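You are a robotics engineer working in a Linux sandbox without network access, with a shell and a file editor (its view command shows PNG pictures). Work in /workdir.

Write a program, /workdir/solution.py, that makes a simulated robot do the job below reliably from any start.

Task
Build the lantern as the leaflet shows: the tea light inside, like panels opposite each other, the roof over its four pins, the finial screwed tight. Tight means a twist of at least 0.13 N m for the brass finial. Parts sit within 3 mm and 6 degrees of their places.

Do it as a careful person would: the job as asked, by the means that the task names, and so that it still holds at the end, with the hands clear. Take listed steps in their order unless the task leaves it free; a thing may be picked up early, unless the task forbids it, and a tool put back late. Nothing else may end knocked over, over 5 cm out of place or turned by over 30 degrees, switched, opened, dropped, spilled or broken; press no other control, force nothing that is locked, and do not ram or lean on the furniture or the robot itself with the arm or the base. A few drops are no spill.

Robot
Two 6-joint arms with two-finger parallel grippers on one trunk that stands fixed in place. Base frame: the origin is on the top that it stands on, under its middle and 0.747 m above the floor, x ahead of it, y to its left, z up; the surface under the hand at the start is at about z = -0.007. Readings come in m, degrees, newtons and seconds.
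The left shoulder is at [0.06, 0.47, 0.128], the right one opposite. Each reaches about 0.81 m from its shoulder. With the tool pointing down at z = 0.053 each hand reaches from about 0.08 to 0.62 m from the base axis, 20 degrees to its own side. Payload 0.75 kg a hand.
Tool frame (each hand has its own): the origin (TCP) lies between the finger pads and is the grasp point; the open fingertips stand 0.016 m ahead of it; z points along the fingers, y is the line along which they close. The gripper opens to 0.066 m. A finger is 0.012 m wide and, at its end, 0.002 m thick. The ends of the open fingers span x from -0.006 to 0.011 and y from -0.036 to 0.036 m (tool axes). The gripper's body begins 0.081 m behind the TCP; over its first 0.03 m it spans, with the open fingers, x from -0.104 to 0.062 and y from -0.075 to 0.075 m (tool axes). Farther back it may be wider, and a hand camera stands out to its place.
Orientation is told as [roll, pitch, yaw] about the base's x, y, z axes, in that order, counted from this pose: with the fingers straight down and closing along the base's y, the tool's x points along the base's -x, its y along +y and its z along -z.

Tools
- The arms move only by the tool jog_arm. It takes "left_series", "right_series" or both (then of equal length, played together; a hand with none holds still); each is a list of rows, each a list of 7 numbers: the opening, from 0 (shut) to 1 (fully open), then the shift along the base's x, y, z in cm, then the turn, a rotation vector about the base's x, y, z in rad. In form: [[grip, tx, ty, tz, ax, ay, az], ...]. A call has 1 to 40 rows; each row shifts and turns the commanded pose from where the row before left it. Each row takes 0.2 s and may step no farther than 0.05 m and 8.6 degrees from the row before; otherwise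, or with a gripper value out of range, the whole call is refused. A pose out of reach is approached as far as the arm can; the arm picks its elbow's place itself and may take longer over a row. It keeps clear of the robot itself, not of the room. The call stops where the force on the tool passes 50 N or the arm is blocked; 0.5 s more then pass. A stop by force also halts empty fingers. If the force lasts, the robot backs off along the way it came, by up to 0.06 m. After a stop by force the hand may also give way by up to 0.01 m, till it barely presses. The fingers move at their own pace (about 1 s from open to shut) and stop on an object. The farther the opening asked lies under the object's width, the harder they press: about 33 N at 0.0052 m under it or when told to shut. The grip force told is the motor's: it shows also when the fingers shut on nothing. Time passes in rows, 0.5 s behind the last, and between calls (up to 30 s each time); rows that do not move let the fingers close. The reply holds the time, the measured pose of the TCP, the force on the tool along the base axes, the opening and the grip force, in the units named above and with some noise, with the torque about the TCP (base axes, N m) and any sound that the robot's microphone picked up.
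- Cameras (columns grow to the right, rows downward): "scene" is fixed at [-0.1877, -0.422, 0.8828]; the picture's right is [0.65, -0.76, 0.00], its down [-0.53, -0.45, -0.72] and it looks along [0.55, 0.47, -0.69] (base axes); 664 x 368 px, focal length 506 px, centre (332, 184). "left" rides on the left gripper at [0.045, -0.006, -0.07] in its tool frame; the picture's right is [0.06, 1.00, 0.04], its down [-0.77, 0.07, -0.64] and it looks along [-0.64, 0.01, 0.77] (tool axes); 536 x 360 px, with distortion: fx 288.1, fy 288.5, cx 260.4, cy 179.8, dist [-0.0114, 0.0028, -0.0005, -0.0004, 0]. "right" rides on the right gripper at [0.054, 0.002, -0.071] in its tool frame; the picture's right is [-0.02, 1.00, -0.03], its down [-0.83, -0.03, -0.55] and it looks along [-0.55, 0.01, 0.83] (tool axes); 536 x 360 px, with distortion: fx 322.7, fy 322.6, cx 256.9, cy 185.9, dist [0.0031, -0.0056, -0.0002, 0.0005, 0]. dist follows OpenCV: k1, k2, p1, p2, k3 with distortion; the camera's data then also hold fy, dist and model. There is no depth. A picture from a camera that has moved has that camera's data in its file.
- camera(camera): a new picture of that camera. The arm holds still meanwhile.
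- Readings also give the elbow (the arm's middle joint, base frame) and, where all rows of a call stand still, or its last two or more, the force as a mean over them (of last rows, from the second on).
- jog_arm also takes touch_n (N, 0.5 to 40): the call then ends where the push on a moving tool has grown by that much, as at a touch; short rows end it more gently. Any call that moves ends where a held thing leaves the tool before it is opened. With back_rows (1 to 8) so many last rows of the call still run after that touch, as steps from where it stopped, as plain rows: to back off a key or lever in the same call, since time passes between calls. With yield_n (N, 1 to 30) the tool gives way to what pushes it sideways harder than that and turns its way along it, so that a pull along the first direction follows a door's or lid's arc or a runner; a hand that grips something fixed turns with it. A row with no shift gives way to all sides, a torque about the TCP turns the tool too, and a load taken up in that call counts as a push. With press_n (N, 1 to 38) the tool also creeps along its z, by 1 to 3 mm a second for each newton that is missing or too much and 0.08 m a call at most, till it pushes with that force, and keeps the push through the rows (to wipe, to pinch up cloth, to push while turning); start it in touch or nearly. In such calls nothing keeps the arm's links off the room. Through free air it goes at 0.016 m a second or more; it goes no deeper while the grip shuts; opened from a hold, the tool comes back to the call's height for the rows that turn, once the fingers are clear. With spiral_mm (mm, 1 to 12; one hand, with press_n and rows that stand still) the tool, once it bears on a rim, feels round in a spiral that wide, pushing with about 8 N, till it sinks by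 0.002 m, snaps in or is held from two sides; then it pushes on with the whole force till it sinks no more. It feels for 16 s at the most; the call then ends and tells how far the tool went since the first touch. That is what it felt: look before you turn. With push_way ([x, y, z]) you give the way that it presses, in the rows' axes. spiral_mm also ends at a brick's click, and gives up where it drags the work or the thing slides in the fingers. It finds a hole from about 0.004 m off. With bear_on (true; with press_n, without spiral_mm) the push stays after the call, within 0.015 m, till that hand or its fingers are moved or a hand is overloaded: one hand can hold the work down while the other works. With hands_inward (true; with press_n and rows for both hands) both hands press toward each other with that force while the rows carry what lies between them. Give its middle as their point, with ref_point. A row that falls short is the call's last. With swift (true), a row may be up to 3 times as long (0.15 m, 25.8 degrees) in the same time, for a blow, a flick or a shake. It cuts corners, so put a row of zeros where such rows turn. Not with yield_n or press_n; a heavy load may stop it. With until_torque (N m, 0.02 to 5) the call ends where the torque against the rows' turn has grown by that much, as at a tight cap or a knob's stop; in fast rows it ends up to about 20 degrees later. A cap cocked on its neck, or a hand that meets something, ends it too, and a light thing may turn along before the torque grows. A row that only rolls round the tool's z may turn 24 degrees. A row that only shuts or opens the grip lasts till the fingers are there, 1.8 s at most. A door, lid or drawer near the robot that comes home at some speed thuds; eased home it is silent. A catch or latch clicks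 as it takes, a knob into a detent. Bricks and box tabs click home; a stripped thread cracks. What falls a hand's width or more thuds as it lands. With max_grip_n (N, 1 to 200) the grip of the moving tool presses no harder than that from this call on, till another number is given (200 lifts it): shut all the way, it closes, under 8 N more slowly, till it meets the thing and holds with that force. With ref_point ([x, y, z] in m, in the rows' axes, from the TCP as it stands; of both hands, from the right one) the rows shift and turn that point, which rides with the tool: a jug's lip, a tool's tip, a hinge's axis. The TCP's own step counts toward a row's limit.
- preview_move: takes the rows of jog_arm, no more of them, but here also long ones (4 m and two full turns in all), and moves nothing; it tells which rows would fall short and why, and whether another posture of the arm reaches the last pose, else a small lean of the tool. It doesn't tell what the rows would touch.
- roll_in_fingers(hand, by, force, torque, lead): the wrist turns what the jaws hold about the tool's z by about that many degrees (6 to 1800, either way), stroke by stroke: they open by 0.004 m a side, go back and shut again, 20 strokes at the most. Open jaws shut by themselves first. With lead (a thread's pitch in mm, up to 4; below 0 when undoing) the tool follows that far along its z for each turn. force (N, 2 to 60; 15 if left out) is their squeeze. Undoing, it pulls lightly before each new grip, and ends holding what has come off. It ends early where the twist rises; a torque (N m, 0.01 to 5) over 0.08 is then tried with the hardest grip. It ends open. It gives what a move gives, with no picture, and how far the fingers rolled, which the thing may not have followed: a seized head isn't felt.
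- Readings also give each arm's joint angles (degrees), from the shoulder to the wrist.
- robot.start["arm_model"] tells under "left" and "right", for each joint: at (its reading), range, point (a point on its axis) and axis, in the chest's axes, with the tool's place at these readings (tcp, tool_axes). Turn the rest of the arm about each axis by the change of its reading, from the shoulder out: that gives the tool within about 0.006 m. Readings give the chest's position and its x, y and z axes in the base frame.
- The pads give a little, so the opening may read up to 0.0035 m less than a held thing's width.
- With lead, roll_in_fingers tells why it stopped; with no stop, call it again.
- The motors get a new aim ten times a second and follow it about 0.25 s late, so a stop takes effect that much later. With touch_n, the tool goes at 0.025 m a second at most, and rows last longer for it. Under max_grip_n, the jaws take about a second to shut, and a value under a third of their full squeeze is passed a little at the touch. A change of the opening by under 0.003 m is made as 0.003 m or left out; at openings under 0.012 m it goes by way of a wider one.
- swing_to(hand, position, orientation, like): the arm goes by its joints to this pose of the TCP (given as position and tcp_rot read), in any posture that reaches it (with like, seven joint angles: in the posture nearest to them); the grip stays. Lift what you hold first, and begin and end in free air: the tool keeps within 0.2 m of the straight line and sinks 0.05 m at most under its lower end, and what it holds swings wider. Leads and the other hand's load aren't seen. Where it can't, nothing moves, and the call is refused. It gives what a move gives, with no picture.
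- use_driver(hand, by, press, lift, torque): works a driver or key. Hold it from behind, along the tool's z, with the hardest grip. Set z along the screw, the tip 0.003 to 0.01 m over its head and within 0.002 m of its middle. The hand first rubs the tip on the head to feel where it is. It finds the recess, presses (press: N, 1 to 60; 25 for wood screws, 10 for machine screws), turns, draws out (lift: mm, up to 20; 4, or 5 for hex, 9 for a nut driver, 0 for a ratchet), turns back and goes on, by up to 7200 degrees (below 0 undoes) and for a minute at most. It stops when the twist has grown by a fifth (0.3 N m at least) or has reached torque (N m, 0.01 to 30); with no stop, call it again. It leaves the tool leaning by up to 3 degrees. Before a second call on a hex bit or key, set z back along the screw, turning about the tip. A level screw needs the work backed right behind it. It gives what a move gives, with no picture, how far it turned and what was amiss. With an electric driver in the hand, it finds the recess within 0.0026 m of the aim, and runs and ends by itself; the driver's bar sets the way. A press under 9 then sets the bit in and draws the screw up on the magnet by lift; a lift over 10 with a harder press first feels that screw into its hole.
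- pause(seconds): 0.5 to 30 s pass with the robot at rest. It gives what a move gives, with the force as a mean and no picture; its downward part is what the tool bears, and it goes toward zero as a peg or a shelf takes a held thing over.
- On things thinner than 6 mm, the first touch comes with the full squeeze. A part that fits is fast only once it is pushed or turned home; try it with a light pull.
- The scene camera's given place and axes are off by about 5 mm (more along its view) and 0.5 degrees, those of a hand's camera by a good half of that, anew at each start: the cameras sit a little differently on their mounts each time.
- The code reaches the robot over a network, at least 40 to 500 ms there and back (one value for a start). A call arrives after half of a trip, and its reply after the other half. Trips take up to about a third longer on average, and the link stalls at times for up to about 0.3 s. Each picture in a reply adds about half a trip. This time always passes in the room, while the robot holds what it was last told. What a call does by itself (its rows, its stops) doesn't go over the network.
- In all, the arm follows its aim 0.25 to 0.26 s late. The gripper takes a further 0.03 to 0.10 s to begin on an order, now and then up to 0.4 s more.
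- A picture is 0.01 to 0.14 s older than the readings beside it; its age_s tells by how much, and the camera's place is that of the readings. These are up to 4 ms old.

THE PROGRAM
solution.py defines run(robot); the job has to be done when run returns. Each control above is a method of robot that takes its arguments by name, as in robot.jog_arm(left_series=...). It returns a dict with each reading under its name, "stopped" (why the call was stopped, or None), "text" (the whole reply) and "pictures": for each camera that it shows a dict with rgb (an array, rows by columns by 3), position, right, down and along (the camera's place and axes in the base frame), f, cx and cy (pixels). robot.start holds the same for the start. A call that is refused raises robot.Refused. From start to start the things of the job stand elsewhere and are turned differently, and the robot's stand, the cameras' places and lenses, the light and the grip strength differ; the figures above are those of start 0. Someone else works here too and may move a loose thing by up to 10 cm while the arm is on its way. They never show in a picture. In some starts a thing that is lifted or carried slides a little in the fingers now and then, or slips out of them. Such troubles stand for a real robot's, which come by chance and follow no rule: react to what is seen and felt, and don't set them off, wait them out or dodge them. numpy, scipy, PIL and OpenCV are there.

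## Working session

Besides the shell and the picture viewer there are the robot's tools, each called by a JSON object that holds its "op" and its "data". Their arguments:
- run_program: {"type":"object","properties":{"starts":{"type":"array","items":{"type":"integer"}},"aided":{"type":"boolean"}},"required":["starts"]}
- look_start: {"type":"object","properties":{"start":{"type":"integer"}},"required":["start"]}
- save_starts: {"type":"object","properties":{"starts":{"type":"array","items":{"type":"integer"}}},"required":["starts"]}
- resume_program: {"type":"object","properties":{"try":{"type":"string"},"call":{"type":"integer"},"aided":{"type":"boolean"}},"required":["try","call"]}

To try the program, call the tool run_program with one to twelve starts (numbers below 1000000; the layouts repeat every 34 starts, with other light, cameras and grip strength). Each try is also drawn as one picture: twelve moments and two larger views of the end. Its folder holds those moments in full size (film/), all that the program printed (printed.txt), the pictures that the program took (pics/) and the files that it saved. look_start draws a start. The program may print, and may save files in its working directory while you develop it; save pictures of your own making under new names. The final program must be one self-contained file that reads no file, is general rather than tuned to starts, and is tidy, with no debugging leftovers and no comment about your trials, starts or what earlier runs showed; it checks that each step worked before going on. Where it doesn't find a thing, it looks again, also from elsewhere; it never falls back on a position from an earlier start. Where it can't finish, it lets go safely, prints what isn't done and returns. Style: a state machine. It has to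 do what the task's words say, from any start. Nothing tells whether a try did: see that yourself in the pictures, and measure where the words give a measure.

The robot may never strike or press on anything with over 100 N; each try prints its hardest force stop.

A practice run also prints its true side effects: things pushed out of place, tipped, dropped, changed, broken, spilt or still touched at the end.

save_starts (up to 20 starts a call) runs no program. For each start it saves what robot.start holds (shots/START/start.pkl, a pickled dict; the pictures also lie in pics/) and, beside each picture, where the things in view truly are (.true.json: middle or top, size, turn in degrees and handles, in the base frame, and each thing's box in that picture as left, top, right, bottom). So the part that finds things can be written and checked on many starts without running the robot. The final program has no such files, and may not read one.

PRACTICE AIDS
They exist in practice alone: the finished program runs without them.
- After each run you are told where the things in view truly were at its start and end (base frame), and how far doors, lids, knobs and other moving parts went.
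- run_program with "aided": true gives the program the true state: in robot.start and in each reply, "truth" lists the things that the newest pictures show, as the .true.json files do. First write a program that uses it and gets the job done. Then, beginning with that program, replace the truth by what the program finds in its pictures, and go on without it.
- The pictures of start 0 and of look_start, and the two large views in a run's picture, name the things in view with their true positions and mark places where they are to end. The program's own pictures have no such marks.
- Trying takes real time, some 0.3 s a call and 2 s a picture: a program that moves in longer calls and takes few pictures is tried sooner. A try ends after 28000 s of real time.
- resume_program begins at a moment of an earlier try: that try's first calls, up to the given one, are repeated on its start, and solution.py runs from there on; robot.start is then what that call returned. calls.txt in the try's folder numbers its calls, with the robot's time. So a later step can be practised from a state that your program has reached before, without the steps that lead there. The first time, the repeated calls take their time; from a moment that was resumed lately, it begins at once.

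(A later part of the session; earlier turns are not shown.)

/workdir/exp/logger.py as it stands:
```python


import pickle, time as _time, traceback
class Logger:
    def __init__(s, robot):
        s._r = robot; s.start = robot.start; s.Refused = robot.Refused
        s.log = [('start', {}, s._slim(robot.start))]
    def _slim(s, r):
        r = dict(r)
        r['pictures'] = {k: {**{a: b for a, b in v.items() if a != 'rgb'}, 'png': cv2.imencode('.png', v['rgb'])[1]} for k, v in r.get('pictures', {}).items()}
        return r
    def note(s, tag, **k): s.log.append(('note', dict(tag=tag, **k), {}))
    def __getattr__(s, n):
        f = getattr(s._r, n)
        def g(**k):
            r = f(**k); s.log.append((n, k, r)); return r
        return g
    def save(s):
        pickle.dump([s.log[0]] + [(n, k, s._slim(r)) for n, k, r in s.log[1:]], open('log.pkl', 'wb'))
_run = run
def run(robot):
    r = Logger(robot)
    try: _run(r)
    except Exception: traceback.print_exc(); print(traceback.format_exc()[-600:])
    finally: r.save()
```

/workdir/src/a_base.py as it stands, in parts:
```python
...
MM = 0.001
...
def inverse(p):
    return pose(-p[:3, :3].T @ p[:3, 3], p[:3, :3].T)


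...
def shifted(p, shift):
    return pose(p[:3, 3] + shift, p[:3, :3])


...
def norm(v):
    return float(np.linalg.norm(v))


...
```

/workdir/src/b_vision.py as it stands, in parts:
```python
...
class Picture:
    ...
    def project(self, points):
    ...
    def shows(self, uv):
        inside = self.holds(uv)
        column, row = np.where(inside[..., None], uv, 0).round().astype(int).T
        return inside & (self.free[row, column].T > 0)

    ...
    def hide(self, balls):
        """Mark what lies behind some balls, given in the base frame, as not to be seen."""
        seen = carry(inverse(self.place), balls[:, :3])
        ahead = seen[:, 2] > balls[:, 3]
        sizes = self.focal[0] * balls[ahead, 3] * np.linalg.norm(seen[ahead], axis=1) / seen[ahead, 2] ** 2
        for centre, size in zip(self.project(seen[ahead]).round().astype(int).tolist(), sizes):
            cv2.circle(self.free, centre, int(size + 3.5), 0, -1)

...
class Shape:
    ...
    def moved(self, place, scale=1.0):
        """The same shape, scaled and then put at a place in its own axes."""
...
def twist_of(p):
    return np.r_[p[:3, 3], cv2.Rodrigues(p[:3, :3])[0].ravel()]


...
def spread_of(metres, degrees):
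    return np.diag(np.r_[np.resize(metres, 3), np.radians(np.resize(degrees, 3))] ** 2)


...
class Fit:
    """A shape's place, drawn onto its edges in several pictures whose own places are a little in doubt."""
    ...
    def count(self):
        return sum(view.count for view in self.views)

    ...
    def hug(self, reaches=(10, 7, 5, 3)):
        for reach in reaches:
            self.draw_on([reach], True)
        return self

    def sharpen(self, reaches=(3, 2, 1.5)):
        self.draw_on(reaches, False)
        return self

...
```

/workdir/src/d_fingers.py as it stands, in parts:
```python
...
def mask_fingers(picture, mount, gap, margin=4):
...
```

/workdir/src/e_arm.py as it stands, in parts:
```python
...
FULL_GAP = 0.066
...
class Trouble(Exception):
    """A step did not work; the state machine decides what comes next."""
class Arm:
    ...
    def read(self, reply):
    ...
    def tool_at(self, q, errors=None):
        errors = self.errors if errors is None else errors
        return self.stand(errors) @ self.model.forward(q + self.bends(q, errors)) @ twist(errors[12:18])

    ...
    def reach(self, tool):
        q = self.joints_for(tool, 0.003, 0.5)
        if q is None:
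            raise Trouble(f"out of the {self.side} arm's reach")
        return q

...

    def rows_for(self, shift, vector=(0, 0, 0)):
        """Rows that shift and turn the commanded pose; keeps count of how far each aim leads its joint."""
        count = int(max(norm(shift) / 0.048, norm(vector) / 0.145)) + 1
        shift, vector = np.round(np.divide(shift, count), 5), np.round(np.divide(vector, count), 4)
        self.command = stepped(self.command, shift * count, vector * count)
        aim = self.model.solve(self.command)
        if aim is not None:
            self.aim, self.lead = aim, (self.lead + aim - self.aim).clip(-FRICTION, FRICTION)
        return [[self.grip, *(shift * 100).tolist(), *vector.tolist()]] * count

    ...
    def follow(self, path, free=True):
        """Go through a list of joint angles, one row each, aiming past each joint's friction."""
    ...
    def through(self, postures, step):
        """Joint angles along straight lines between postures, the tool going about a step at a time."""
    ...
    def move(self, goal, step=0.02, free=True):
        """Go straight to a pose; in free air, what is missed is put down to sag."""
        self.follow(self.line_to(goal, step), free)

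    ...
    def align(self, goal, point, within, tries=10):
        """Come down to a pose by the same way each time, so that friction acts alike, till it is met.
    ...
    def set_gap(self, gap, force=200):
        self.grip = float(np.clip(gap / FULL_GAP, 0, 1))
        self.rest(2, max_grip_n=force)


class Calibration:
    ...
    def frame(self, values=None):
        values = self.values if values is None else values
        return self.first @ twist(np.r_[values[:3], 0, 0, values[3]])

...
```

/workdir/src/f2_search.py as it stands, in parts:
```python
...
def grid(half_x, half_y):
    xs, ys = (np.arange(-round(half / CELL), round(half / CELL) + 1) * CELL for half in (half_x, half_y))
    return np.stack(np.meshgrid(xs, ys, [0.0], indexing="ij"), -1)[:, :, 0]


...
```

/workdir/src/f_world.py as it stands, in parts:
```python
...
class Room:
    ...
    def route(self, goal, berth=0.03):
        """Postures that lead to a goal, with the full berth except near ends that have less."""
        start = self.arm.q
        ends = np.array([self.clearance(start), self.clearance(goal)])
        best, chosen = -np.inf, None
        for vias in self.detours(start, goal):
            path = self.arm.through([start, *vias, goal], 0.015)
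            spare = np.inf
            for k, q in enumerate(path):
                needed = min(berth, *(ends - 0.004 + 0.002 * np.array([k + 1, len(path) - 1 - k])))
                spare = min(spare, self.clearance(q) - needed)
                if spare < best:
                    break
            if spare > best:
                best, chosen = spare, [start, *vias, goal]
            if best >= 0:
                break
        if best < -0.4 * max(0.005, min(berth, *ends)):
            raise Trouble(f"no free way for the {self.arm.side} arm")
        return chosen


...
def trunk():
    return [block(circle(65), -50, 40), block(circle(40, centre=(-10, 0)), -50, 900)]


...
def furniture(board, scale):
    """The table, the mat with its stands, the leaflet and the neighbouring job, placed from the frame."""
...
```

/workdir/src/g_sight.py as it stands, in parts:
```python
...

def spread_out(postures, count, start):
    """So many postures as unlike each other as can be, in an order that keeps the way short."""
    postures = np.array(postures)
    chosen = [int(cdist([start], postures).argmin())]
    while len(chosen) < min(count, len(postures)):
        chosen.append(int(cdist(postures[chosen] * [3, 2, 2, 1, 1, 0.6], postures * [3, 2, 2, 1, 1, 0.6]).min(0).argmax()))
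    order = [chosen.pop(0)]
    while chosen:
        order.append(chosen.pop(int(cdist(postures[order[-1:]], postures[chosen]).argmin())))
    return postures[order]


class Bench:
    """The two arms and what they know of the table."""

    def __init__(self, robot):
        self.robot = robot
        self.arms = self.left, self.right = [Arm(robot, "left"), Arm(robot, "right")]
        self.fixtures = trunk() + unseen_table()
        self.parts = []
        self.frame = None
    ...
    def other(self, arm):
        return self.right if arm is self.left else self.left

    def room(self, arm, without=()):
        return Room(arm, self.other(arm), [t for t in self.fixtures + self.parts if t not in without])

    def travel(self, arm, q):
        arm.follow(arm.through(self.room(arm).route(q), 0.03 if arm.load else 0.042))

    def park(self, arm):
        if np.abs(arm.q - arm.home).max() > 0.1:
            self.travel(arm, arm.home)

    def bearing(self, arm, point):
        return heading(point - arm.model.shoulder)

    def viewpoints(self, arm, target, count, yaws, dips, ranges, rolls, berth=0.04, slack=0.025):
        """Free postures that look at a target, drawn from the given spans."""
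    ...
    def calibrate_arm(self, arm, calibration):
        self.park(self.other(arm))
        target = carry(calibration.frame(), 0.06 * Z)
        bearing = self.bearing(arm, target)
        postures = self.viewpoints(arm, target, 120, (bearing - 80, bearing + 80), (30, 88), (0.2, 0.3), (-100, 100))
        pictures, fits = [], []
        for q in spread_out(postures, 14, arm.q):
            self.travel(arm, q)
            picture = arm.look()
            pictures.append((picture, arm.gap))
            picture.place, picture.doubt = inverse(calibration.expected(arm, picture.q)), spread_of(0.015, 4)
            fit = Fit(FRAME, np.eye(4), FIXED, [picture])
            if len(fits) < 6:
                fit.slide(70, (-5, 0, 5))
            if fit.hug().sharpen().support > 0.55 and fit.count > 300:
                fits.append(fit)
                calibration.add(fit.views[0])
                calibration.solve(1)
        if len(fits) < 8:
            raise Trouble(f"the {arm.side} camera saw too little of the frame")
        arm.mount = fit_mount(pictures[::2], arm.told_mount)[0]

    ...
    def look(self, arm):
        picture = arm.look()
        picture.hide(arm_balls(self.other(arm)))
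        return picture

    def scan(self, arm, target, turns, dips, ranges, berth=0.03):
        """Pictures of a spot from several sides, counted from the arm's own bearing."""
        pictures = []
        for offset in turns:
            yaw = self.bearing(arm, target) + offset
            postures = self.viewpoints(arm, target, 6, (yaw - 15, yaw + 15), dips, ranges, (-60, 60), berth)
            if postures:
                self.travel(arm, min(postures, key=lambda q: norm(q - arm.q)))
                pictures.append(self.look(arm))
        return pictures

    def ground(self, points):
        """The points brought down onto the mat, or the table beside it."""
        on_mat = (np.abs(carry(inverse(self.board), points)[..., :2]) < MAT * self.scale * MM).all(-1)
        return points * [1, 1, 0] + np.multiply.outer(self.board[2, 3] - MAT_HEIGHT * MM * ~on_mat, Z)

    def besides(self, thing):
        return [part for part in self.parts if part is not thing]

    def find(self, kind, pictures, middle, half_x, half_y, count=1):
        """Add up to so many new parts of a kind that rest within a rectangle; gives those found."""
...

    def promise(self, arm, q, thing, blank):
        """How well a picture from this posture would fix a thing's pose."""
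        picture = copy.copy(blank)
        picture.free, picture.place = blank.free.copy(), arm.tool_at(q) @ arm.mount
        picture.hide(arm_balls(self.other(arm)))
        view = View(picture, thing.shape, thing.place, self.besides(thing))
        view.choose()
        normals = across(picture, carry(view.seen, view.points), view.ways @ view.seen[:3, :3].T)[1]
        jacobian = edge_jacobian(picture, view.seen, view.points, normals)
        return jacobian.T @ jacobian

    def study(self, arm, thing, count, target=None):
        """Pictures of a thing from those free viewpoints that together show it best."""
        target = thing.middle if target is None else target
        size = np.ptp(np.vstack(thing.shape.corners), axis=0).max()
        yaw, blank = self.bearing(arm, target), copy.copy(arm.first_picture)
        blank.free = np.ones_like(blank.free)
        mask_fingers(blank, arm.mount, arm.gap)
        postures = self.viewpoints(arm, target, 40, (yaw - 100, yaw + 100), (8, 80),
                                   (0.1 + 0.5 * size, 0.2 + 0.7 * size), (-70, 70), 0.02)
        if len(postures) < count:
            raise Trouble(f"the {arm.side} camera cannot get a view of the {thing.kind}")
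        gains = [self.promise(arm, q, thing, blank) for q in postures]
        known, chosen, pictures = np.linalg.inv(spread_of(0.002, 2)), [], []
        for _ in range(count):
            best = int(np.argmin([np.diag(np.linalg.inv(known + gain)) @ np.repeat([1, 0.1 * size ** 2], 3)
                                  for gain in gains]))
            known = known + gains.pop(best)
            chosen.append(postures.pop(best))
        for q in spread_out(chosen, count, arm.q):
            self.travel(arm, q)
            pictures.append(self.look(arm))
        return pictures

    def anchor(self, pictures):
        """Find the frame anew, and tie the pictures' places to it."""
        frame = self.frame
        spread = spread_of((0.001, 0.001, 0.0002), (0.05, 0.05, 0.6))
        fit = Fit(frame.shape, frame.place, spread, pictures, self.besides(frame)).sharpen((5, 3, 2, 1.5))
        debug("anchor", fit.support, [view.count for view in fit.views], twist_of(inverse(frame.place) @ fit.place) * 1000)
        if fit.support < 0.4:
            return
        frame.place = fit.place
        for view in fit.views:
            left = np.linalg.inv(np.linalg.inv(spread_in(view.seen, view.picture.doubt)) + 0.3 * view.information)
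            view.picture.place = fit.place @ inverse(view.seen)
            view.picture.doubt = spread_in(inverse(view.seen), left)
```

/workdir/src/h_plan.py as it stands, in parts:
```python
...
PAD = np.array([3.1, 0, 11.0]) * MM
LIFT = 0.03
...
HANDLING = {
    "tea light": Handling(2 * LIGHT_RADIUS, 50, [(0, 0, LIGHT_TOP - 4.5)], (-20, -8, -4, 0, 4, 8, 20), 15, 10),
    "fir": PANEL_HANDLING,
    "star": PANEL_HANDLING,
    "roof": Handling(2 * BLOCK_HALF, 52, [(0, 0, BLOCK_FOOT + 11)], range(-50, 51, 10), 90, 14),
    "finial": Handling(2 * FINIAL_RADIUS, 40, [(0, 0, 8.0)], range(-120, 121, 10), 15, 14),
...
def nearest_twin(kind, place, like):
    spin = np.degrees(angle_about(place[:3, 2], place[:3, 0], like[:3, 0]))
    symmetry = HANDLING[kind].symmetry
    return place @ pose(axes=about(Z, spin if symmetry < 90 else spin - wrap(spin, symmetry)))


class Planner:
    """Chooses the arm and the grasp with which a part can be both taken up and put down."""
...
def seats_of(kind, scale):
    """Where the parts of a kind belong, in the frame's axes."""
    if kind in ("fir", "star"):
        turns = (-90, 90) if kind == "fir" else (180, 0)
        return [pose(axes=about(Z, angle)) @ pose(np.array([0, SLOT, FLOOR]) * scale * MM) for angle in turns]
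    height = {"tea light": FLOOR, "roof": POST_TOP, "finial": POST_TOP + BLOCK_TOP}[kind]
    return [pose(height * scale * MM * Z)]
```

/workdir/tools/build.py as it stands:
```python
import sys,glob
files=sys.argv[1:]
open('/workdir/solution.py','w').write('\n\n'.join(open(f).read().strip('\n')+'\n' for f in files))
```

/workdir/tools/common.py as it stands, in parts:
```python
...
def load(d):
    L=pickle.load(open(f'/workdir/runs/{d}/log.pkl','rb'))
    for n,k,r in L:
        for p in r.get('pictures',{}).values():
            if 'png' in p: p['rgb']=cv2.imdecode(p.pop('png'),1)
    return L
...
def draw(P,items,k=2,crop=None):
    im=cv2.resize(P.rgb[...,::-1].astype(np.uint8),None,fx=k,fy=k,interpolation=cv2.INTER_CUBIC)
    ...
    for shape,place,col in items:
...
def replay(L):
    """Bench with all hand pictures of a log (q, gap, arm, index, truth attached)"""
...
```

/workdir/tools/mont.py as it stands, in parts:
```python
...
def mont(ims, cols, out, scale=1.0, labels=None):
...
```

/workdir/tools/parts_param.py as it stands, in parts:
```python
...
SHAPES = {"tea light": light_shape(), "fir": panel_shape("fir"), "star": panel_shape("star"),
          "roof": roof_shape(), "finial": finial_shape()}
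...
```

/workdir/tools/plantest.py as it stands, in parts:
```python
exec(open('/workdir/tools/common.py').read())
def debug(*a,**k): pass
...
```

```bash
cd /workdir && cat > src/i_job.py <<'EOF'
# --------------------------------------------------------------------- job

ORDER = ["tea light", "fir", "fir", "star", "star", "roof", "finial"]


class Job:
    """The state machine. Each state is a method that gives the next state."""

    def __init__(self, robot):
        self.bench = Bench(robot)
        self.part = self.seat = self.plan = None
        self.setbacks = Counter()

    def run(self):
        state = self.calibrate
        while state:
            debug("state", state.__name__, job=self)
            state = state()

    @property
    def arm(self):
        return self.plan.arm

    @property
    def handling(self):
        return HANDLING[self.part.kind]

    def known(self, kind, built):
        return [part for part in self.bench.parts if part.kind == kind and part.built == built]

    def calibrate(self):
        self.bench.calibrate()
        return self.survey

    def survey(self):
        bench, pictures = self.bench, []
        for arm in bench.arms[::-1]:
            bench.park(bench.other(arm))
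            for y, turns in ((0.15, (-45, 0, 45)), (0.3, (45, 0, -45))):
                pictures += bench.scan(arm, carry(bench.board, (-0.01, arm.sign * y, 0.03)), turns, (58, 72), (0.3, 0.34))
        for kind in ("roof", "star", "fir", "finial", "tea light"):
            missing = ORDER.count(kind) - sum(part.kind == kind for part in bench.parts)
            bench.find(kind, pictures, bench.board[:3, 3] - 0.04 * X, 0.22, 0.42, missing)
        bench.fixtures = trunk() + furniture(bench.board, bench.scale)
        return self.choose

    def choose(self):
        done = sum(part.built for part in self.bench.parts)
        if done == len(ORDER):
            return self.finish
        kind = ORDER[done]
        self.seat = seats_of(kind, self.bench.scale)[len(self.known(kind, True))]
        self.part = min(self.known(kind, False), key=lambda part: norm(part.middle - self.bench.frame.middle))
        return self.inspect

    def inspect(self):
        bench, part = self.bench, self.part
        arm = min(bench.arms, key=lambda arm: norm(arm.model.shoulder - part.middle))
        bench.park(bench.other(arm))
        arm.set_gap(FULL_GAP)
        pictures = bench.study(arm, part, 3)
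        fit = Fit(part.shape, part.place, spread_of(0.003, 5), pictures, bench.besides(part)).hug().sharpen()
        debug("inspect", fit.support, fit.count, twist_of(inverse(part.place) @ fit.place) * 1000)
        if fit.support < 0.55:
            raise Trouble(f"the {part.kind} is not where it was")
        part.place = fit.place
        self.plan = Planner(bench, part).plan(bench.frame.place @ self.seat)
        return self.pick

    def pick(self):
        bench, arm, part = self.bench, self.arm, self.part
        goal = self.plan.source @ self.plan.grasp
        bench.park(bench.other(arm))
        arm.set_gap(self.handling.opening * MM)
        bench.travel(arm, arm.reach(shifted(goal, (LIFT + 0.01) * Z)))
        arm.align(shifted(goal, 0.022 * Z), PAD, 0.001, 5)
        fit = Fit(part.shape, part.place, spread_of(0.0005, 0.5), [bench.look(arm)], bench.besides(part)).sharpen((5, 3, 2))
        debug("last look", fit.support, fit.count, twist_of(inverse(part.place) @ fit.place) * 1000)
        arm.move(goal, 0.006, free=False)
        debug("at grasp", (carry(arm.tool, PAD) - carry(goal, PAD)) * 1000)
        arm.set_gap(0)
        debug("gripped", arm.gap * 1000, self.handling.width * bench.scale, (carry(arm.tool, PAD) - carry(goal, PAD)) * 1000)
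        arm.load, arm.hold = part, inverse(self.plan.grasp)
        arm.move(shifted(goal, LIFT * Z), 0.008)
        return self.carry if self.plan.final else self.put_down

    def put_down(self):
        bench, arm = self.bench, self.arm
        goal = self.plan.target @ inverse(arm.hold)
        bench.travel(arm, arm.reach(shifted(goal, LIFT * Z)))
        arm.move(shifted(goal, 0.01 * Z), 0.006)
        arm.move(shifted(goal, -0.001 * Z), 0.004, free=False)
        self.let_go()
        return self.inspect

    def let_go(self):
        arm = self.arm
        arm.load = None
        arm.set_gap(self.handling.opening * MM)
        arm.move(shifted(arm.tool, 0.022 * Z), 0.008)

    def target(self):
        return nearest_twin(self.part.kind, self.bench.frame.place @ self.seat, self.plan.target)

    def carry(self):
        bench, arm = self.bench, self.arm
        entry = shifted(self.target(), self.handling.entry * MM * bench.scale * Z) @ inverse(arm.hold)
        bench.travel(arm, arm.reach(shifted(entry, 0.01 * Z)))
        arm.align(entry, arm.hold[:3, 3], 0.002, 2)
        return self.measure

    def measure(self):
        bench, arm, part = self.bench, self.arm, self.part
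        watcher = bench.other(arm)
        watcher.set_gap(FULL_GAP)
        pictures = bench.study(watcher, part, 3, part.place[:3, 3])
        bench.anchor(pictures)
        fit = Fit(part.shape, part.place, spread_of(0.003, 4), pictures, bench.besides(part)).hug().sharpen()
        debug("measure", fit.support, fit.count, twist_of(inverse(part.place) @ fit.place) * 1000, part=part, fit=fit)
        part.place, arm.hold = fit.place, inverse(arm.tool) @ fit.place
        return self.insert

    def insert(self):
        bench, arm, part = self.bench, self.arm, self.part
        target, entry = self.target(), self.handling.entry * MM * bench.scale
        goal = target @ inverse(arm.hold)
        for attempt in range(4):
            ok = arm.align(shifted(goal, entry * Z), arm.hold[:3, 3], 0.0005)
            debug("aligned", ok, twist_of(inverse(target) @ part.place) * 1000)
            depth = max(entry - 0.02, self.plan.short - 0.002)
            arm.move(shifted(goal, depth * Z), 0.003, free=False)
            debug("pecked", depth * 1000, twist_of(inverse(target) @ part.place) * 1000, part=part)
            if part.place[2, 3] - target[2, 3] < depth + 0.0035:
                break
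            arm.move(shifted(goal, (entry + 0.005) * Z), 0.006)
        if depth > self.plan.short:
            arm.move(shifted(goal, (self.plan.short - 0.001) * Z), 0.006, free=False)
            debug("lowered", twist_of(inverse(target) @ part.place) * 1000, part=part)
        if part.kind == "finial":
            return self.screw
        self.let_go()
        return self.check

    def check(self):
        bench, part = self.bench, self.part
        bench.park(self.arm)
        part.place = self.target()
        pictures = bench.study(bench.other(self.arm), part, 2)
        bench.anchor(pictures)
        fit = Fit(part.shape, part.place, spread_of(0.003, 4), pictures, bench.besides(part)).hug().sharpen()
        debug("check", fit.support, fit.count, twist_of(inverse(part.place) @ fit.place) * 1000, part=part, fit=fit)
        part.built = True
        return self.choose

    def screw(self):
        return None

    def finish(self):
        for arm in self.bench.arms:
            self.bench.park(arm)


def run(robot):
    Job(robot).run()
EOF
python3 - <<'EOF'
s=open('/workdir/exp/logger.py').read()
s=s.replace("_run = run",'''np.set_printoptions(precision=1,suppress=True,linewidth=170)
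_DBG=[]
def _fmt(a):
    if isinstance(a,(float,np.floating)): return '%.2f'%a
    if isinstance(a,np.ndarray): return '['+' '.join('%.1f'%v for v in a.ravel())+']'
    return str(a)
def debug(tag,*a,job=None,part=None,fit=None):
    r=_DBG[0]; extra={}
    if job:
        _DBG[1:]=[job]; B=job.bench
        if a[0]=='survey' and not hasattr(B,'noted'): B.noted=1; r.note('calib',errors=[x.errors for x in B.arms],mounts=[x.mount for x in B.arms],board=B.board,scale=B.scale)
        extra['snap']=dict(state=a[0],parts=[(p.kind,p.place,p.built) for p in B.parts],part=B.parts.index(job.part) if job.part in B.parts else None,seat=job.seat,
            plan=job.plan and tuple(job.plan._replace(arm=job.plan.arm.side)),board=getattr(B,'board',None),scale=B.scale,
            arms=[{**{k:copy.copy(getattr(x,k)) for k in ('errors','mount','command','sag','aim','lead','grip','hold')},'load':bool(x.load)} for x in B.arms])
    calls=[x for x in r.log[1:] if x[0]!='note']; line=' '.join(map(_fmt,(tag,*a)))
    if job: line+=' %s call %d t %.0f'%(job.part.kind if job.part else '',len(calls),([0]+[x[2]['time'] for x in calls if 'time' in x[2]])[-1])
    if fit: extra['fit']=dict(kind=part.kind,seen=[(v.picture.told,v.seen) for v in fit.views],place=fit.place)
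    r.note('dbg',line=line,**extra); open('debug.txt','a').write(line+'\\n')
_run = run''').replace("    try: _run(r)","    _DBG[:]=[r]\n    try: _run(r)").replace("traceback.print_exc(); print(traceback.format_exc()[-600:])","open('debug.txt','a').write(traceback.format_exc()); print(traceback.format_exc()[-200:])")
open('/workdir/exp/logger.py','w').write(s)
EOF
python3 tools/build.py src/*.py exp/logger.py
```

```text
(no output)
```

{"op": "run_program", "data": {"starts": [3,8], "aided": true}}

```text
start 3: the program ran to its end; ended at 134 s after 87 calls; force stops 0; side effects: none; picture: runs/014_start3/film.png
truly, at the start (base frame, m): battery tea light middle [0.265, -0.081, 0.017], turned 128.0 degrees; fir panel middle [0.298, 0.327, 0.047], turned 98.0 degrees; fir panel middle [0.406, 0.338, 0.047], turned 92.0 degrees; star panel middle [0.399, 0.203, 0.047], turned 91.0 degrees; star panel middle [0.286, 0.203, 0.047], turned 92.0 degrees; lantern roof middle [0.383, -0.205, 0.02], turned -12.0 degrees; brass finial middle [0.272, -0.233, 0.012], turned 128.0 degrees; lantern frame middle [0.346, 0.036, 0.06], turned -88.0 degrees; lantern board middle [0.346, 0.036, 0.0], turned -88.0 degrees; lantern leaflet middle [0.613, 0.057, 0.123], turned -90.0 degrees; beeswax candle middle [0.477, -0.435, 0.045], turned -101.0 degrees
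truly, at the end (base frame, m): battery tea light middle [0.265, -0.081, 0.017], turned 128.0 degrees; fir panel middle [0.298, 0.327, 0.047], turned 98.0 degrees; fir panel middle [0.406, 0.338, 0.047], turned 92.0 degrees; star panel middle [0.399, 0.203, 0.047], turned 91.0 degrees; star panel middle [0.286, 0.203, 0.047], turned 92.0 degrees; lantern roof middle [0.383, -0.205, 0.02], turned -12.0 degrees; brass finial middle [0.272, -0.233, 0.012], turned 128.0 degrees; brass candle cup middle [0.245, -0.469, 0.018], turned -10.0 degrees; brass candle cup middle [0.325, -0.464, 0.015], turned -66.0 degrees; beeswax candle middle [0.409, -0.497, 0.045], turned -95.0 degrees; beeswax candle middle [0.477, -0.435, 0.045], turned -101.0 degrees; brass candle cup middle [0.385, -0.547, 0.015], turned -51.0 degrees; beeswax candle middle [0.479, -0.489, 0.045], turned -105.0 degrees; beeswax candle middle [0.48, -0.618, 0.045], turned -87.0 degrees; lantern frame middle [0.346, 0.036, 0.06], turned -88.0 degrees; lantern board middle [0.346, 0.036, 0.0], turned -88.0 degrees
t: norm(part.middle - self.bench.frame.middle))
                ~~~^^^^^^^^^^^^^^^^^^^^^^^^^^^^^^^^^^^^^^^^^^^^^^^^^^^^^^^^^^^^^^^^^^^^^^^^^^^^^^^^^^^^^^^
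ValueError: min() iterable argument is empty

start 8: the program ran to its end; ended at 221 s after 118 calls; force stops 0; side effects: lantern light is still touched; picture: runs/014_start8/film.png
truly, at the start (base frame, m): battery tea light middle [0.246, -0.062, 0.017], turned -10.0 degrees; fir panel middle [0.347, 0.327, 0.045], turned 95.0 degrees; fir panel middle [0.348, 0.213, 0.045], turned 97.0 degrees; star panel middle [0.233, 0.312, 0.045], turned 91.0 degrees; star panel middle [0.228, 0.199, 0.045], turned 97.0 degrees; lantern roof middle [0.31, -0.218, 0.019], turned 109.0 degrees; brass finial middle [0.139, -0.099, 0.004], turned -14.0 degrees; lantern frame middle [0.297, 0.044, 0.058], turned -83.0 degrees; lantern board middle [0.297, 0.044, 0.001], turned -83.0 degrees; lantern leaflet middle [0.566, 0.02, 0.124], turned -87.0 degrees; beeswax candle middle [0.414, -0.411, 0.043], turned -76.0 degrees
truly, at the end (base frame, m): battery tea light middle [0.296, 0.045, 0.037], turned -17.0 degrees; fir panel middle [0.347, 0.327, 0.045], turned 95.0 degrees; fir panel middle [0.348, 0.213, 0.045], turned 97.0 degrees; star panel middle [0.233, 0.312, 0.045], turned 91.0 degrees; star panel middle [0.228, 0.199, 0.045], turned 97.0 degrees; lantern roof middle [0.31, -0.218, 0.019], turned 109.0 degrees; brass finial middle [0.139, -0.099, 0.004], turned -14.0 degrees; lantern frame middle [0.297, 0.045, 0.058], turned -83.0 degrees; lantern board middle [0.297, 0.044, 0.001], turned -83.0 degrees; lantern leaflet middle [0.566, 0.02, 0.124], turned -87.0 degrees; beeswax candle middle [0.414, -0.411, 0.043], turned -76.0 degrees; beeswax candle middle [0.423, -0.463, 0.043], turned -69.0 degrees; brass candle cup middle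 [0.337, -0.478, 0.014], turned -81.0 degrees
                      ~~~~~~~~~~~~~~~~~~~~^^^
  File "solution.py", line 1158, in route
    raise Trouble(f"no free way for the {self.arm.side} arm")
<run_path>.Trouble: no free way for the right arm
```

```bash
cd /workdir && cat > tools/dbg.sh <<'EOF'
#!/bin/bash
for d in "$@"; do echo "== $d"; grep -v '^ \|^Traceback' /workdir/runs/$d/debug.txt; grep '^  File' /workdir/runs/$d/debug.txt | sed 's/.*line //' | tr '\n' ';'; echo; done
EOF
chmod +x tools/dbg.sh; tools/dbg.sh 014_start3 014_start8; rm -f view/*; cat > tools/pics.py <<'EOF'
"""pics.py run first last [scale]: the program's pictures between two call numbers, with fits drawn"""
exec(open('/workdir/tools/common.py').read())
L=load(sys.argv[1]); B,Ps=replay(L); num={}; c=0
for i,x in enumerate(L):
    c+=x[0] not in('note','start'); num[i]=c
fits={}
for n,k,r in L:
    if n=='note' and 'fit' in k:
        for told,seen in k['fit']['seen']: fits.setdefault(told.tobytes(),[]).append((SHAPES[k['fit']['kind']].moved(np.eye(4),B.scale),seen,(255,255,0)))
Q=[P for P in Ps if int(sys.argv[2])<=num[P.index]<=int(sys.argv[3])]; k=float(sys.argv[4]) if len(sys.argv)>4 else 1
mont([draw(P,fits.get(P.told.tobytes(),[]),k) for P in Q],min(len(Q),int(1700/536/k)),'/workdir/view/a.png',1,[f'{num[P.index]} {P.arm.side}' for P in Q])
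EOF
python3 tools/pics.py 014_start3 62 75 0.8
```

```text
== 014_start3
state calibrate  call 0 t 0
state survey  call 62 t 103
found roof 0.95 1239
found star 0.89 779
found star 0.77 626
found fir 0.67 461
found finial 0.93 279
state choose  call 87 t 134
ValueError: min() iterable argument is empty
1727, in run;1685, in run;1539, in run;1574, in choose;
== 014_start8
state calibrate  call 0 t 0
state survey  call 67 t 115
found roof 0.93 2497
found star 0.76 603
found star 0.70 731
found fir 0.69 783
found fir 0.66 765
found finial 0.94 334
found tea light 0.82 260
state choose  call 92 t 153
state inspect tea light call 92 t 153
inspect 0.95 330 [0.9 -0.4 0.8 -2.0 -23.4 6.0]
state pick tea light call 100 t 176
last look 0.00 0 [0.0 0.0 0.0 0.0 0.0 0.0]
at grasp [0.4 -0.6 1.6]
gripped 32.80 35.14 [0.9 -0.3 0.9]
state carry tea light call 110 t 204
state measure tea light call 113 t 212
<run_path>.Trouble: no free way for the right arm
1727, in run;1685, in run;1539, in run;1637, in measure;1379, in study;1232, in travel;1158, in route;
```

View /workdir/view/a.png

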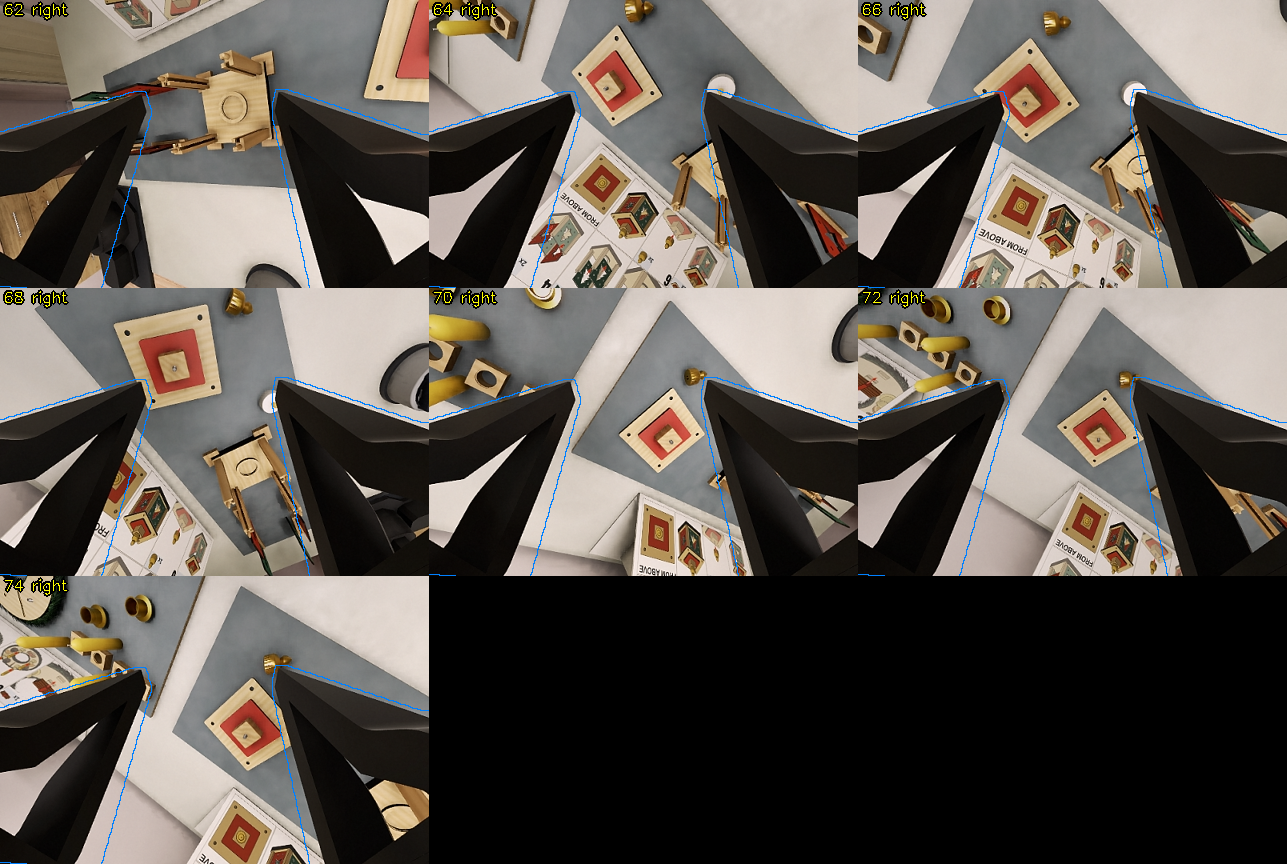

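```bash
cd /workdir && python3 - <<'EOF'
s=open('src/b_vision.py').read()
a=s.index("        ahead = seen[:, 2] > balls");b=s.index("        for centre, size in zip")
s=s[:a]+'''        away = np.linalg.norm(seen, axis=1)
        ahead = seen[:, 2] > 0.55 * away
        sizes = self.focal[0] * (balls[:, 3] * away)[ahead] / seen[ahead, 2] ** 2
'''+s[b:]
open('src/b_vision.py','w').write(s)

s=open('src/f_world.py').read()
s=s.replace('''        if best < -0.4 * max(0.005, min(berth, *ends)):
            raise Trouble(f"no free way for the {self.arm.side} arm")
        return chosen
''','''        return chosen if best > -0.4 * max(0.005, min(berth, *ends)) else None
''').replace("except near ends that have less.","except near ends that have less; or None.")
open('src/f_world.py','w').write(s)

s=open('src/e_arm.py').read()
s=s.replace('''    def rows_for(''','''    def imagine(self, q):
        """A blank picture with the place and the blind spots that it would have in a posture."""
        picture = copy.copy(self.first_picture)
        picture.free, picture.place = np.ones_like(picture.free), self.tool_at(q) @ self.mount
        mask_fingers(picture, self.mount, self.gap)
        return picture

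    def rows_for(''')
open('src/e_arm.py','w').write(s)

s=open('src/g_sight.py').read()
s=s.replace('''    def travel(self, arm, q):
        arm.follow(arm.through(self.room(arm).route(q), 0.03 if arm.load else 0.042))
''','''    def try_travel(self, arm, q):
        route = self.room(arm).route(q)
        if route:
            arm.follow(arm.through(route, 0.03 if arm.load else 0.042))
        return bool(route)

    def travel(self, arm, q):
        if not self.try_travel(arm, q):
            raise Trouble(f"no free way for the {arm.side} arm")
''')
a=s.index("    def scan(");b=s.index("    def ground(")
s=s[:a]+'''    def sweep(self, arm, middle, half_x, half_y, count):
        """Pictures from high up that between them show a rectangle of the table several times."""
        spots = self.ground(middle + grid(half_x, half_y)[::10, ::10]).reshape(-1, 3)
        postures = []
        for target in self.chance.choice(spots, 40):
            yaw = self.bearing(arm, target)
            postures += self.viewpoints(arm, target + 0.04 * Z, 1, (yaw - 70, yaw + 70), (48, 75), (0.28, 0.36), (-90, 90))
        shown = []
        for picture in map(arm.imagine, postures):
            seen = carry(inverse(picture.place), np.array([spots, spots + 0.06 * Z]))
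            shown.append(picture.shows(picture.project(seen)).all(0) & (np.linalg.norm(seen[0], axis=1) < 0.5))
        times, chosen = np.zeros(len(spots)), []
        while postures and len(chosen) < count:
            best = int(np.argmax(np.array(shown) @ 0.45 ** times))
            times += shown.pop(best)
            chosen.append(postures.pop(best))
        return [self.look(arm) for q in in_order(chosen, arm.q) if self.try_travel(arm, q)]

'''+s[b:]
s=s.replace('''    def promise(self, arm, q, thing, blank):''','''    def promise(self, arm, q, thing):''').replace('''        picture = copy.copy(blank)
        picture.free, picture.place = blank.free.copy(), arm.tool_at(q) @ arm.mount
''','''        picture = arm.imagine(q)
''')
a=s.index("        yaw, blank = self.bearing");b=s.index("    def anchor(")
s=s[:a]+'''        yaw = self.bearing(arm, target)
        postures = self.viewpoints(arm, target, 40, (yaw - 100, yaw + 100), (8, 80),
                                   (0.1 + 0.5 * size, 0.2 + 0.7 * size), (-70, 70), 0.025)
        gains = [self.promise(arm, q, thing) for q in postures]
        known, weights, pictures = np.linalg.inv(spread_of(0.002, 2)), np.repeat([1, 0.1 * size ** 2], 3), []
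        while postures and len(pictures) < count:
            best = int(np.argmin([np.diag(np.linalg.inv(known + gain)) @ weights * (10 + norm(q - arm.q))
                                  for q, gain in zip(postures, gains)]))
            gain = gains.pop(best)
            if self.try_travel(arm, postures.pop(best)):
                known = known + gain
                pictures.append(self.look(arm))
        return pictures

'''+s[b:]
a=s.index("def spread_out(");b=s.index("class Bench")
s=s[:a]+'''def spread_out(postures, count):
    """So many postures as unlike each other as can be."""
    scaled, chosen = np.reshape(postures, (-1, 6)) * [3, 2, 2, 1, 1, 0.6], [0]
    while len(chosen) < min(count, len(postures)):
        chosen.append(int(cdist(scaled[chosen], scaled).min(0).argmax()))
    return [postures[k] for k in chosen[:len(postures)]]


def in_order(postures, start):
    """The postures in an order that keeps the way short."""
    rest, order = list(postures), [start]
    while rest:
        order.append(rest.pop(int(cdist(order[-1:], rest).argmin())))
    return order[1:]


'''+s[b:]
s=s.replace('''        for q in spread_out(postures, 14, arm.q):
            self.travel(arm, q)
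''','''        for q in in_order(spread_out(postures, 14), arm.q):
            if not self.try_travel(arm, q):
                continue
''')
open('src/g_sight.py','w').write(s)

s=open('src/i_job.py').read()
a=s.index("            for y, turns in");b=s.index('        for kind in ("roof"')
s=s[:a]+'''            pictures += bench.sweep(arm, carry(bench.board, (-0.02, 0.19 * arm.sign, 0)), 0.19, 0.19, 7)
'''+s[b:]
open('src/i_job.py','w').write(s)
EOF
python3 tools/build.py src/*.py exp/logger.py
```

```text
(no output)
```

{"op": "run_program", "data": {"starts": [3,8], "aided": true}}

```text
start 3: the program ran to its end; ended at 342 s after 174 calls; force stops 0; side effects: none; picture: runs/015_start3/film.png
truly, at the start (base frame, m): battery tea light middle [0.265, -0.081, 0.017], turned 128.0 degrees; fir panel middle [0.298, 0.327, 0.047], turned 98.0 degrees; fir panel middle [0.406, 0.338, 0.047], turned 92.0 degrees; star panel middle [0.399, 0.203, 0.047], turned 91.0 degrees; star panel middle [0.286, 0.203, 0.047], turned 92.0 degrees; lantern roof middle [0.383, -0.205, 0.02], turned -12.0 degrees; brass finial middle [0.272, -0.233, 0.012], turned 128.0 degrees; lantern frame middle [0.346, 0.036, 0.06], turned -88.0 degrees; lantern board middle [0.346, 0.036, 0.0], turned -88.0 degrees; lantern leaflet middle [0.613, 0.057, 0.123], turned -90.0 degrees; beeswax candle middle [0.477, -0.435, 0.045], turned -101.0 degrees
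truly, at the end (base frame, m): battery tea light middle [0.36, 0.054, 0.035], turned 170.0 degrees; fir panel middle [0.293, 0.313, 0.047], turned 98.0 degrees; fir panel middle [0.401, 0.324, 0.047], turned 92.0 degrees; star panel middle [0.394, 0.19, 0.047], turned 91.0 degrees; star panel middle [0.281, 0.189, 0.047], turned 92.0 degrees; lantern roof middle [0.378, -0.218, 0.02], turned -12.0 degrees; brass finial middle [0.272, -0.24, 0.012], turned 47.0 degrees; brass candle cup middle [0.245, -0.469, 0.018], turned -10.0 degrees; brass candle cup middle [0.325, -0.464, 0.015], turned -66.0 degrees; beeswax candle middle [0.409, -0.497, 0.045], turned -95.0 degrees; brass candle cup middle [0.385, -0.547, 0.015], turned -51.0 degrees; beeswax candle middle [0.477, -0.435, 0.045], turned -101.0 degrees; beeswax candle middle [0.479, -0.489, 0.045], turned -105.0 degrees; brass candle cup middle [0.255, -0.622, 0.015], turned -75.0 degrees; beeswax candle middle [0.48, -0.618, 0.045], turned -87.0 degrees; lantern board middle [0.341, 0.023, 0.0], turned -88.0 degrees
lution.py", line 1558, in run
    state = state()
  File "solution.py", line 1604, in inspect
    raise Trouble(f"the {part.kind} is not where it was")
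<run_path>.Trouble: the fir is not where it was

start 8: the program ran to its end; ended at 413 s after 185 calls; force stops 1, the hardest at 50 N; side effects: lantern fir is still touched; picture: runs/015_start8/film.png
truly, at the start (base frame, m): battery tea light middle [0.246, -0.062, 0.017], turned -10.0 degrees; fir panel middle [0.347, 0.327, 0.045], turned 95.0 degrees; fir panel middle [0.348, 0.213, 0.045], turned 97.0 degrees; star panel middle [0.233, 0.312, 0.045], turned 91.0 degrees; star panel middle [0.228, 0.199, 0.045], turned 97.0 degrees; lantern roof middle [0.31, -0.218, 0.019], turned 109.0 degrees; brass finial middle [0.139, -0.099, 0.004], turned -14.0 degrees; lantern frame middle [0.297, 0.044, 0.058], turned -83.0 degrees; lantern board middle [0.297, 0.044, 0.001], turned -83.0 degrees; lantern leaflet middle [0.566, 0.02, 0.124], turned -87.0 degrees; beeswax candle middle [0.414, -0.411, 0.043], turned -76.0 degrees
truly, at the end (base frame, m): battery tea light middle [0.303, 0.008, 0.031], turned -28.0 degrees; fir panel middle [0.356, 0.288, 0.045], turned 94.0 degrees; fir panel middle [0.351, 0.013, 0.135], turned 95.0 degrees; star panel middle [0.242, 0.274, 0.045], turned 90.0 degrees; star panel middle [0.236, 0.163, 0.045], turned 96.0 degrees; lantern roof middle [0.312, -0.258, 0.019], turned 108.0 degrees; brass finial middle [0.139, -0.099, 0.004], turned -14.0 degrees; lantern frame middle [0.303, 0.008, 0.058], turned -85.0 degrees; lantern board middle [0.303, 0.008, 0.001], turned -84.0 degrees; lantern leaflet middle [0.566, 0.02, 0.124], turned -87.0 degrees; beeswax candle middle [0.414, -0.411, 0.043], turned -76.0 degrees
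th>.Trouble: the left arm was stopped: stopped in row 16 (left hand): the force on the tool passed its limit at 50 N (the readings are from after the stop); the commanded pose is now the measured one
```

```bash
cd /workdir && tools/dbg.sh 015_start3 015_start8
```

```text
== 015_start3
state calibrate  call 0 t 0
state survey  call 60 t 102
found roof 0.93 3309
found star 0.87 2071
found star 0.75 1826
found fir 0.78 1678
found fir 0.67 1770
found finial 0.91 767
found tea light 0.91 870
state choose  call 89 t 143
state inspect tea light call 89 t 143
inspect 0.95 330 [0.5 -0.7 1.0 2.2 -6.9 20.4]
state pick tea light call 97 t 166
last look 0.94 109 [0.0 0.0 -0.0 -0.5 0.5 0.3]
at grasp [1.1 1.5 2.8]
gripped 33.20 36.56 [1.6 1.8 2.8]
state carry tea light call 106 t 182
state measure tea light call 109 t 191
anchor 0.00 [] [0.0 0.0 0.0 0.0 0.0 0.0]
measure 0.00 0 [0.0 0.0 0.0 0.0 0.0 0.0]
state insert tea light call 110 t 192
aligned True [-0.1 0.3 9.8 0.7 1.6 3.9]
pecked -2.00 [4.4 -2.2 7.8 -9.4 -16.8 4.1]
aligned False [1.4 0.5 11.0 1.3 4.6 -1.4]
pecked -2.00 [2.7 -0.6 7.0 -3.5 -13.3 -2.5]
aligned False [0.3 -0.5 11.6 0.7 0.2 0.0]
pecked -2.00 [1.9 -1.5 6.4 -4.4 -7.7 -2.5]
aligned False [-0.9 1.1 7.5 -0.4 2.4 0.0]
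pecked -2.00 [2.7 -1.4 5.8 -10.4 -12.3 -1.2]
state check tea light call 162 t 304
anchor 0.23 [1112, 823] [-0.1 -0.1 -0.0 0.0 0.0 -1.4]
check 0.29 216 [-2.6 0.5 0.1 83.7 -57.6 -5.6]
state choose tea light call 167 t 325
state inspect fir call 167 t 325
inspect 0.20 875 [-2.7 3.5 1.5 20.5 75.8 -4.2]
<run_path>.Trouble: the fir is not where it was
1745, in run;1703, in run;1558, in run;1604, in inspect;
== 015_start8
state calibrate  call 0 t 0
state survey  call 62 t 118
found roof 0.91 3016
found star 0.82 2086
found star 0.71 2671
found fir 0.68 1916
found fir 0.63 1677
found finial 0.86 843
found tea light 0.90 896
state choose  call 94 t 181
state inspect tea light call 94 t 181
inspect 0.95 333 [0.4 0.3 -0.4 -0.8 4.4 -9.0]
state pick tea light call 102 t 206
last look 0.93 108 [-0.4 0.7 -0.3 5.3 1.6 -0.1]
at grasp [1.2 -1.7 2.4]
gripped 32.80 35.19 [1.5 -2.0 1.3]
state carry tea light call 113 t 233
state measure tea light call 116 t 242
anchor 0.88 [585, 660, 706] [-0.4 2.0 0.2 -0.5 -0.8 -5.1]
measure 0.91 225 [-3.4 0.7 -1.4 4.4 25.0 -6.7]
state insert tea light call 124 t 264
aligned True [-0.4 0.3 9.2 1.9 1.5 -0.7]
pecked -2.00 [4.3 2.1 5.2 8.8 -15.6 -1.0]
aligned True [0.4 0.1 9.1 -1.8 -8.3 -3.0]
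pecked -2.00 [1.8 1.3 0.5 -0.8 -6.6 -3.0]
state check tea light call 144 t 309
anchor 0.84 [1242, 726] [0.4 -0.5 -0.0 0.2 0.3 4.7]
check 0.48 221 [-1.9 0.6 0.9 27.2 -96.4 5.6]
state choose tea light call 149 t 327
state inspect fir call 149 t 327
inspect 0.66 909 [2.3 1.4 -0.1 11.0 -11.8 10.5]
state pick fir call 157 t 344
last look 0.99 170 [0.1 0.2 -0.0 9.7 -0.3 -0.5]
at grasp [1.3 0.2 2.3]
gripped 2.70 3.59 [0.3 0.5 1.0]
state carry fir call 166 t 363
state measure fir call 169 t 372
anchor 0.88 [690, 989, 1045] [0.2 -0.2 -0.0 0.2 0.5 0.6]
measure 0.43 703 [2.7 1.6 0.3 14.8 -26.7 5.6]
state insert fir call 176 t 389
aligned True [0.0 -0.2 104.5 -1.0 -2.7 -0.4]
pecked 85.28 [0.4 0.3 86.3 0.1 -4.5 -0.6]
<run_path>.Trouble: the left arm was stopped: stopped in row 16 (left hand): the force on the tool passed its limit at 50 N (the readings are from after the stop); the commanded pose is now the measured one
1745, in run;1703, in run;1558, in run;1676, in insert;913, in move;887, in follow;872, in send;
```

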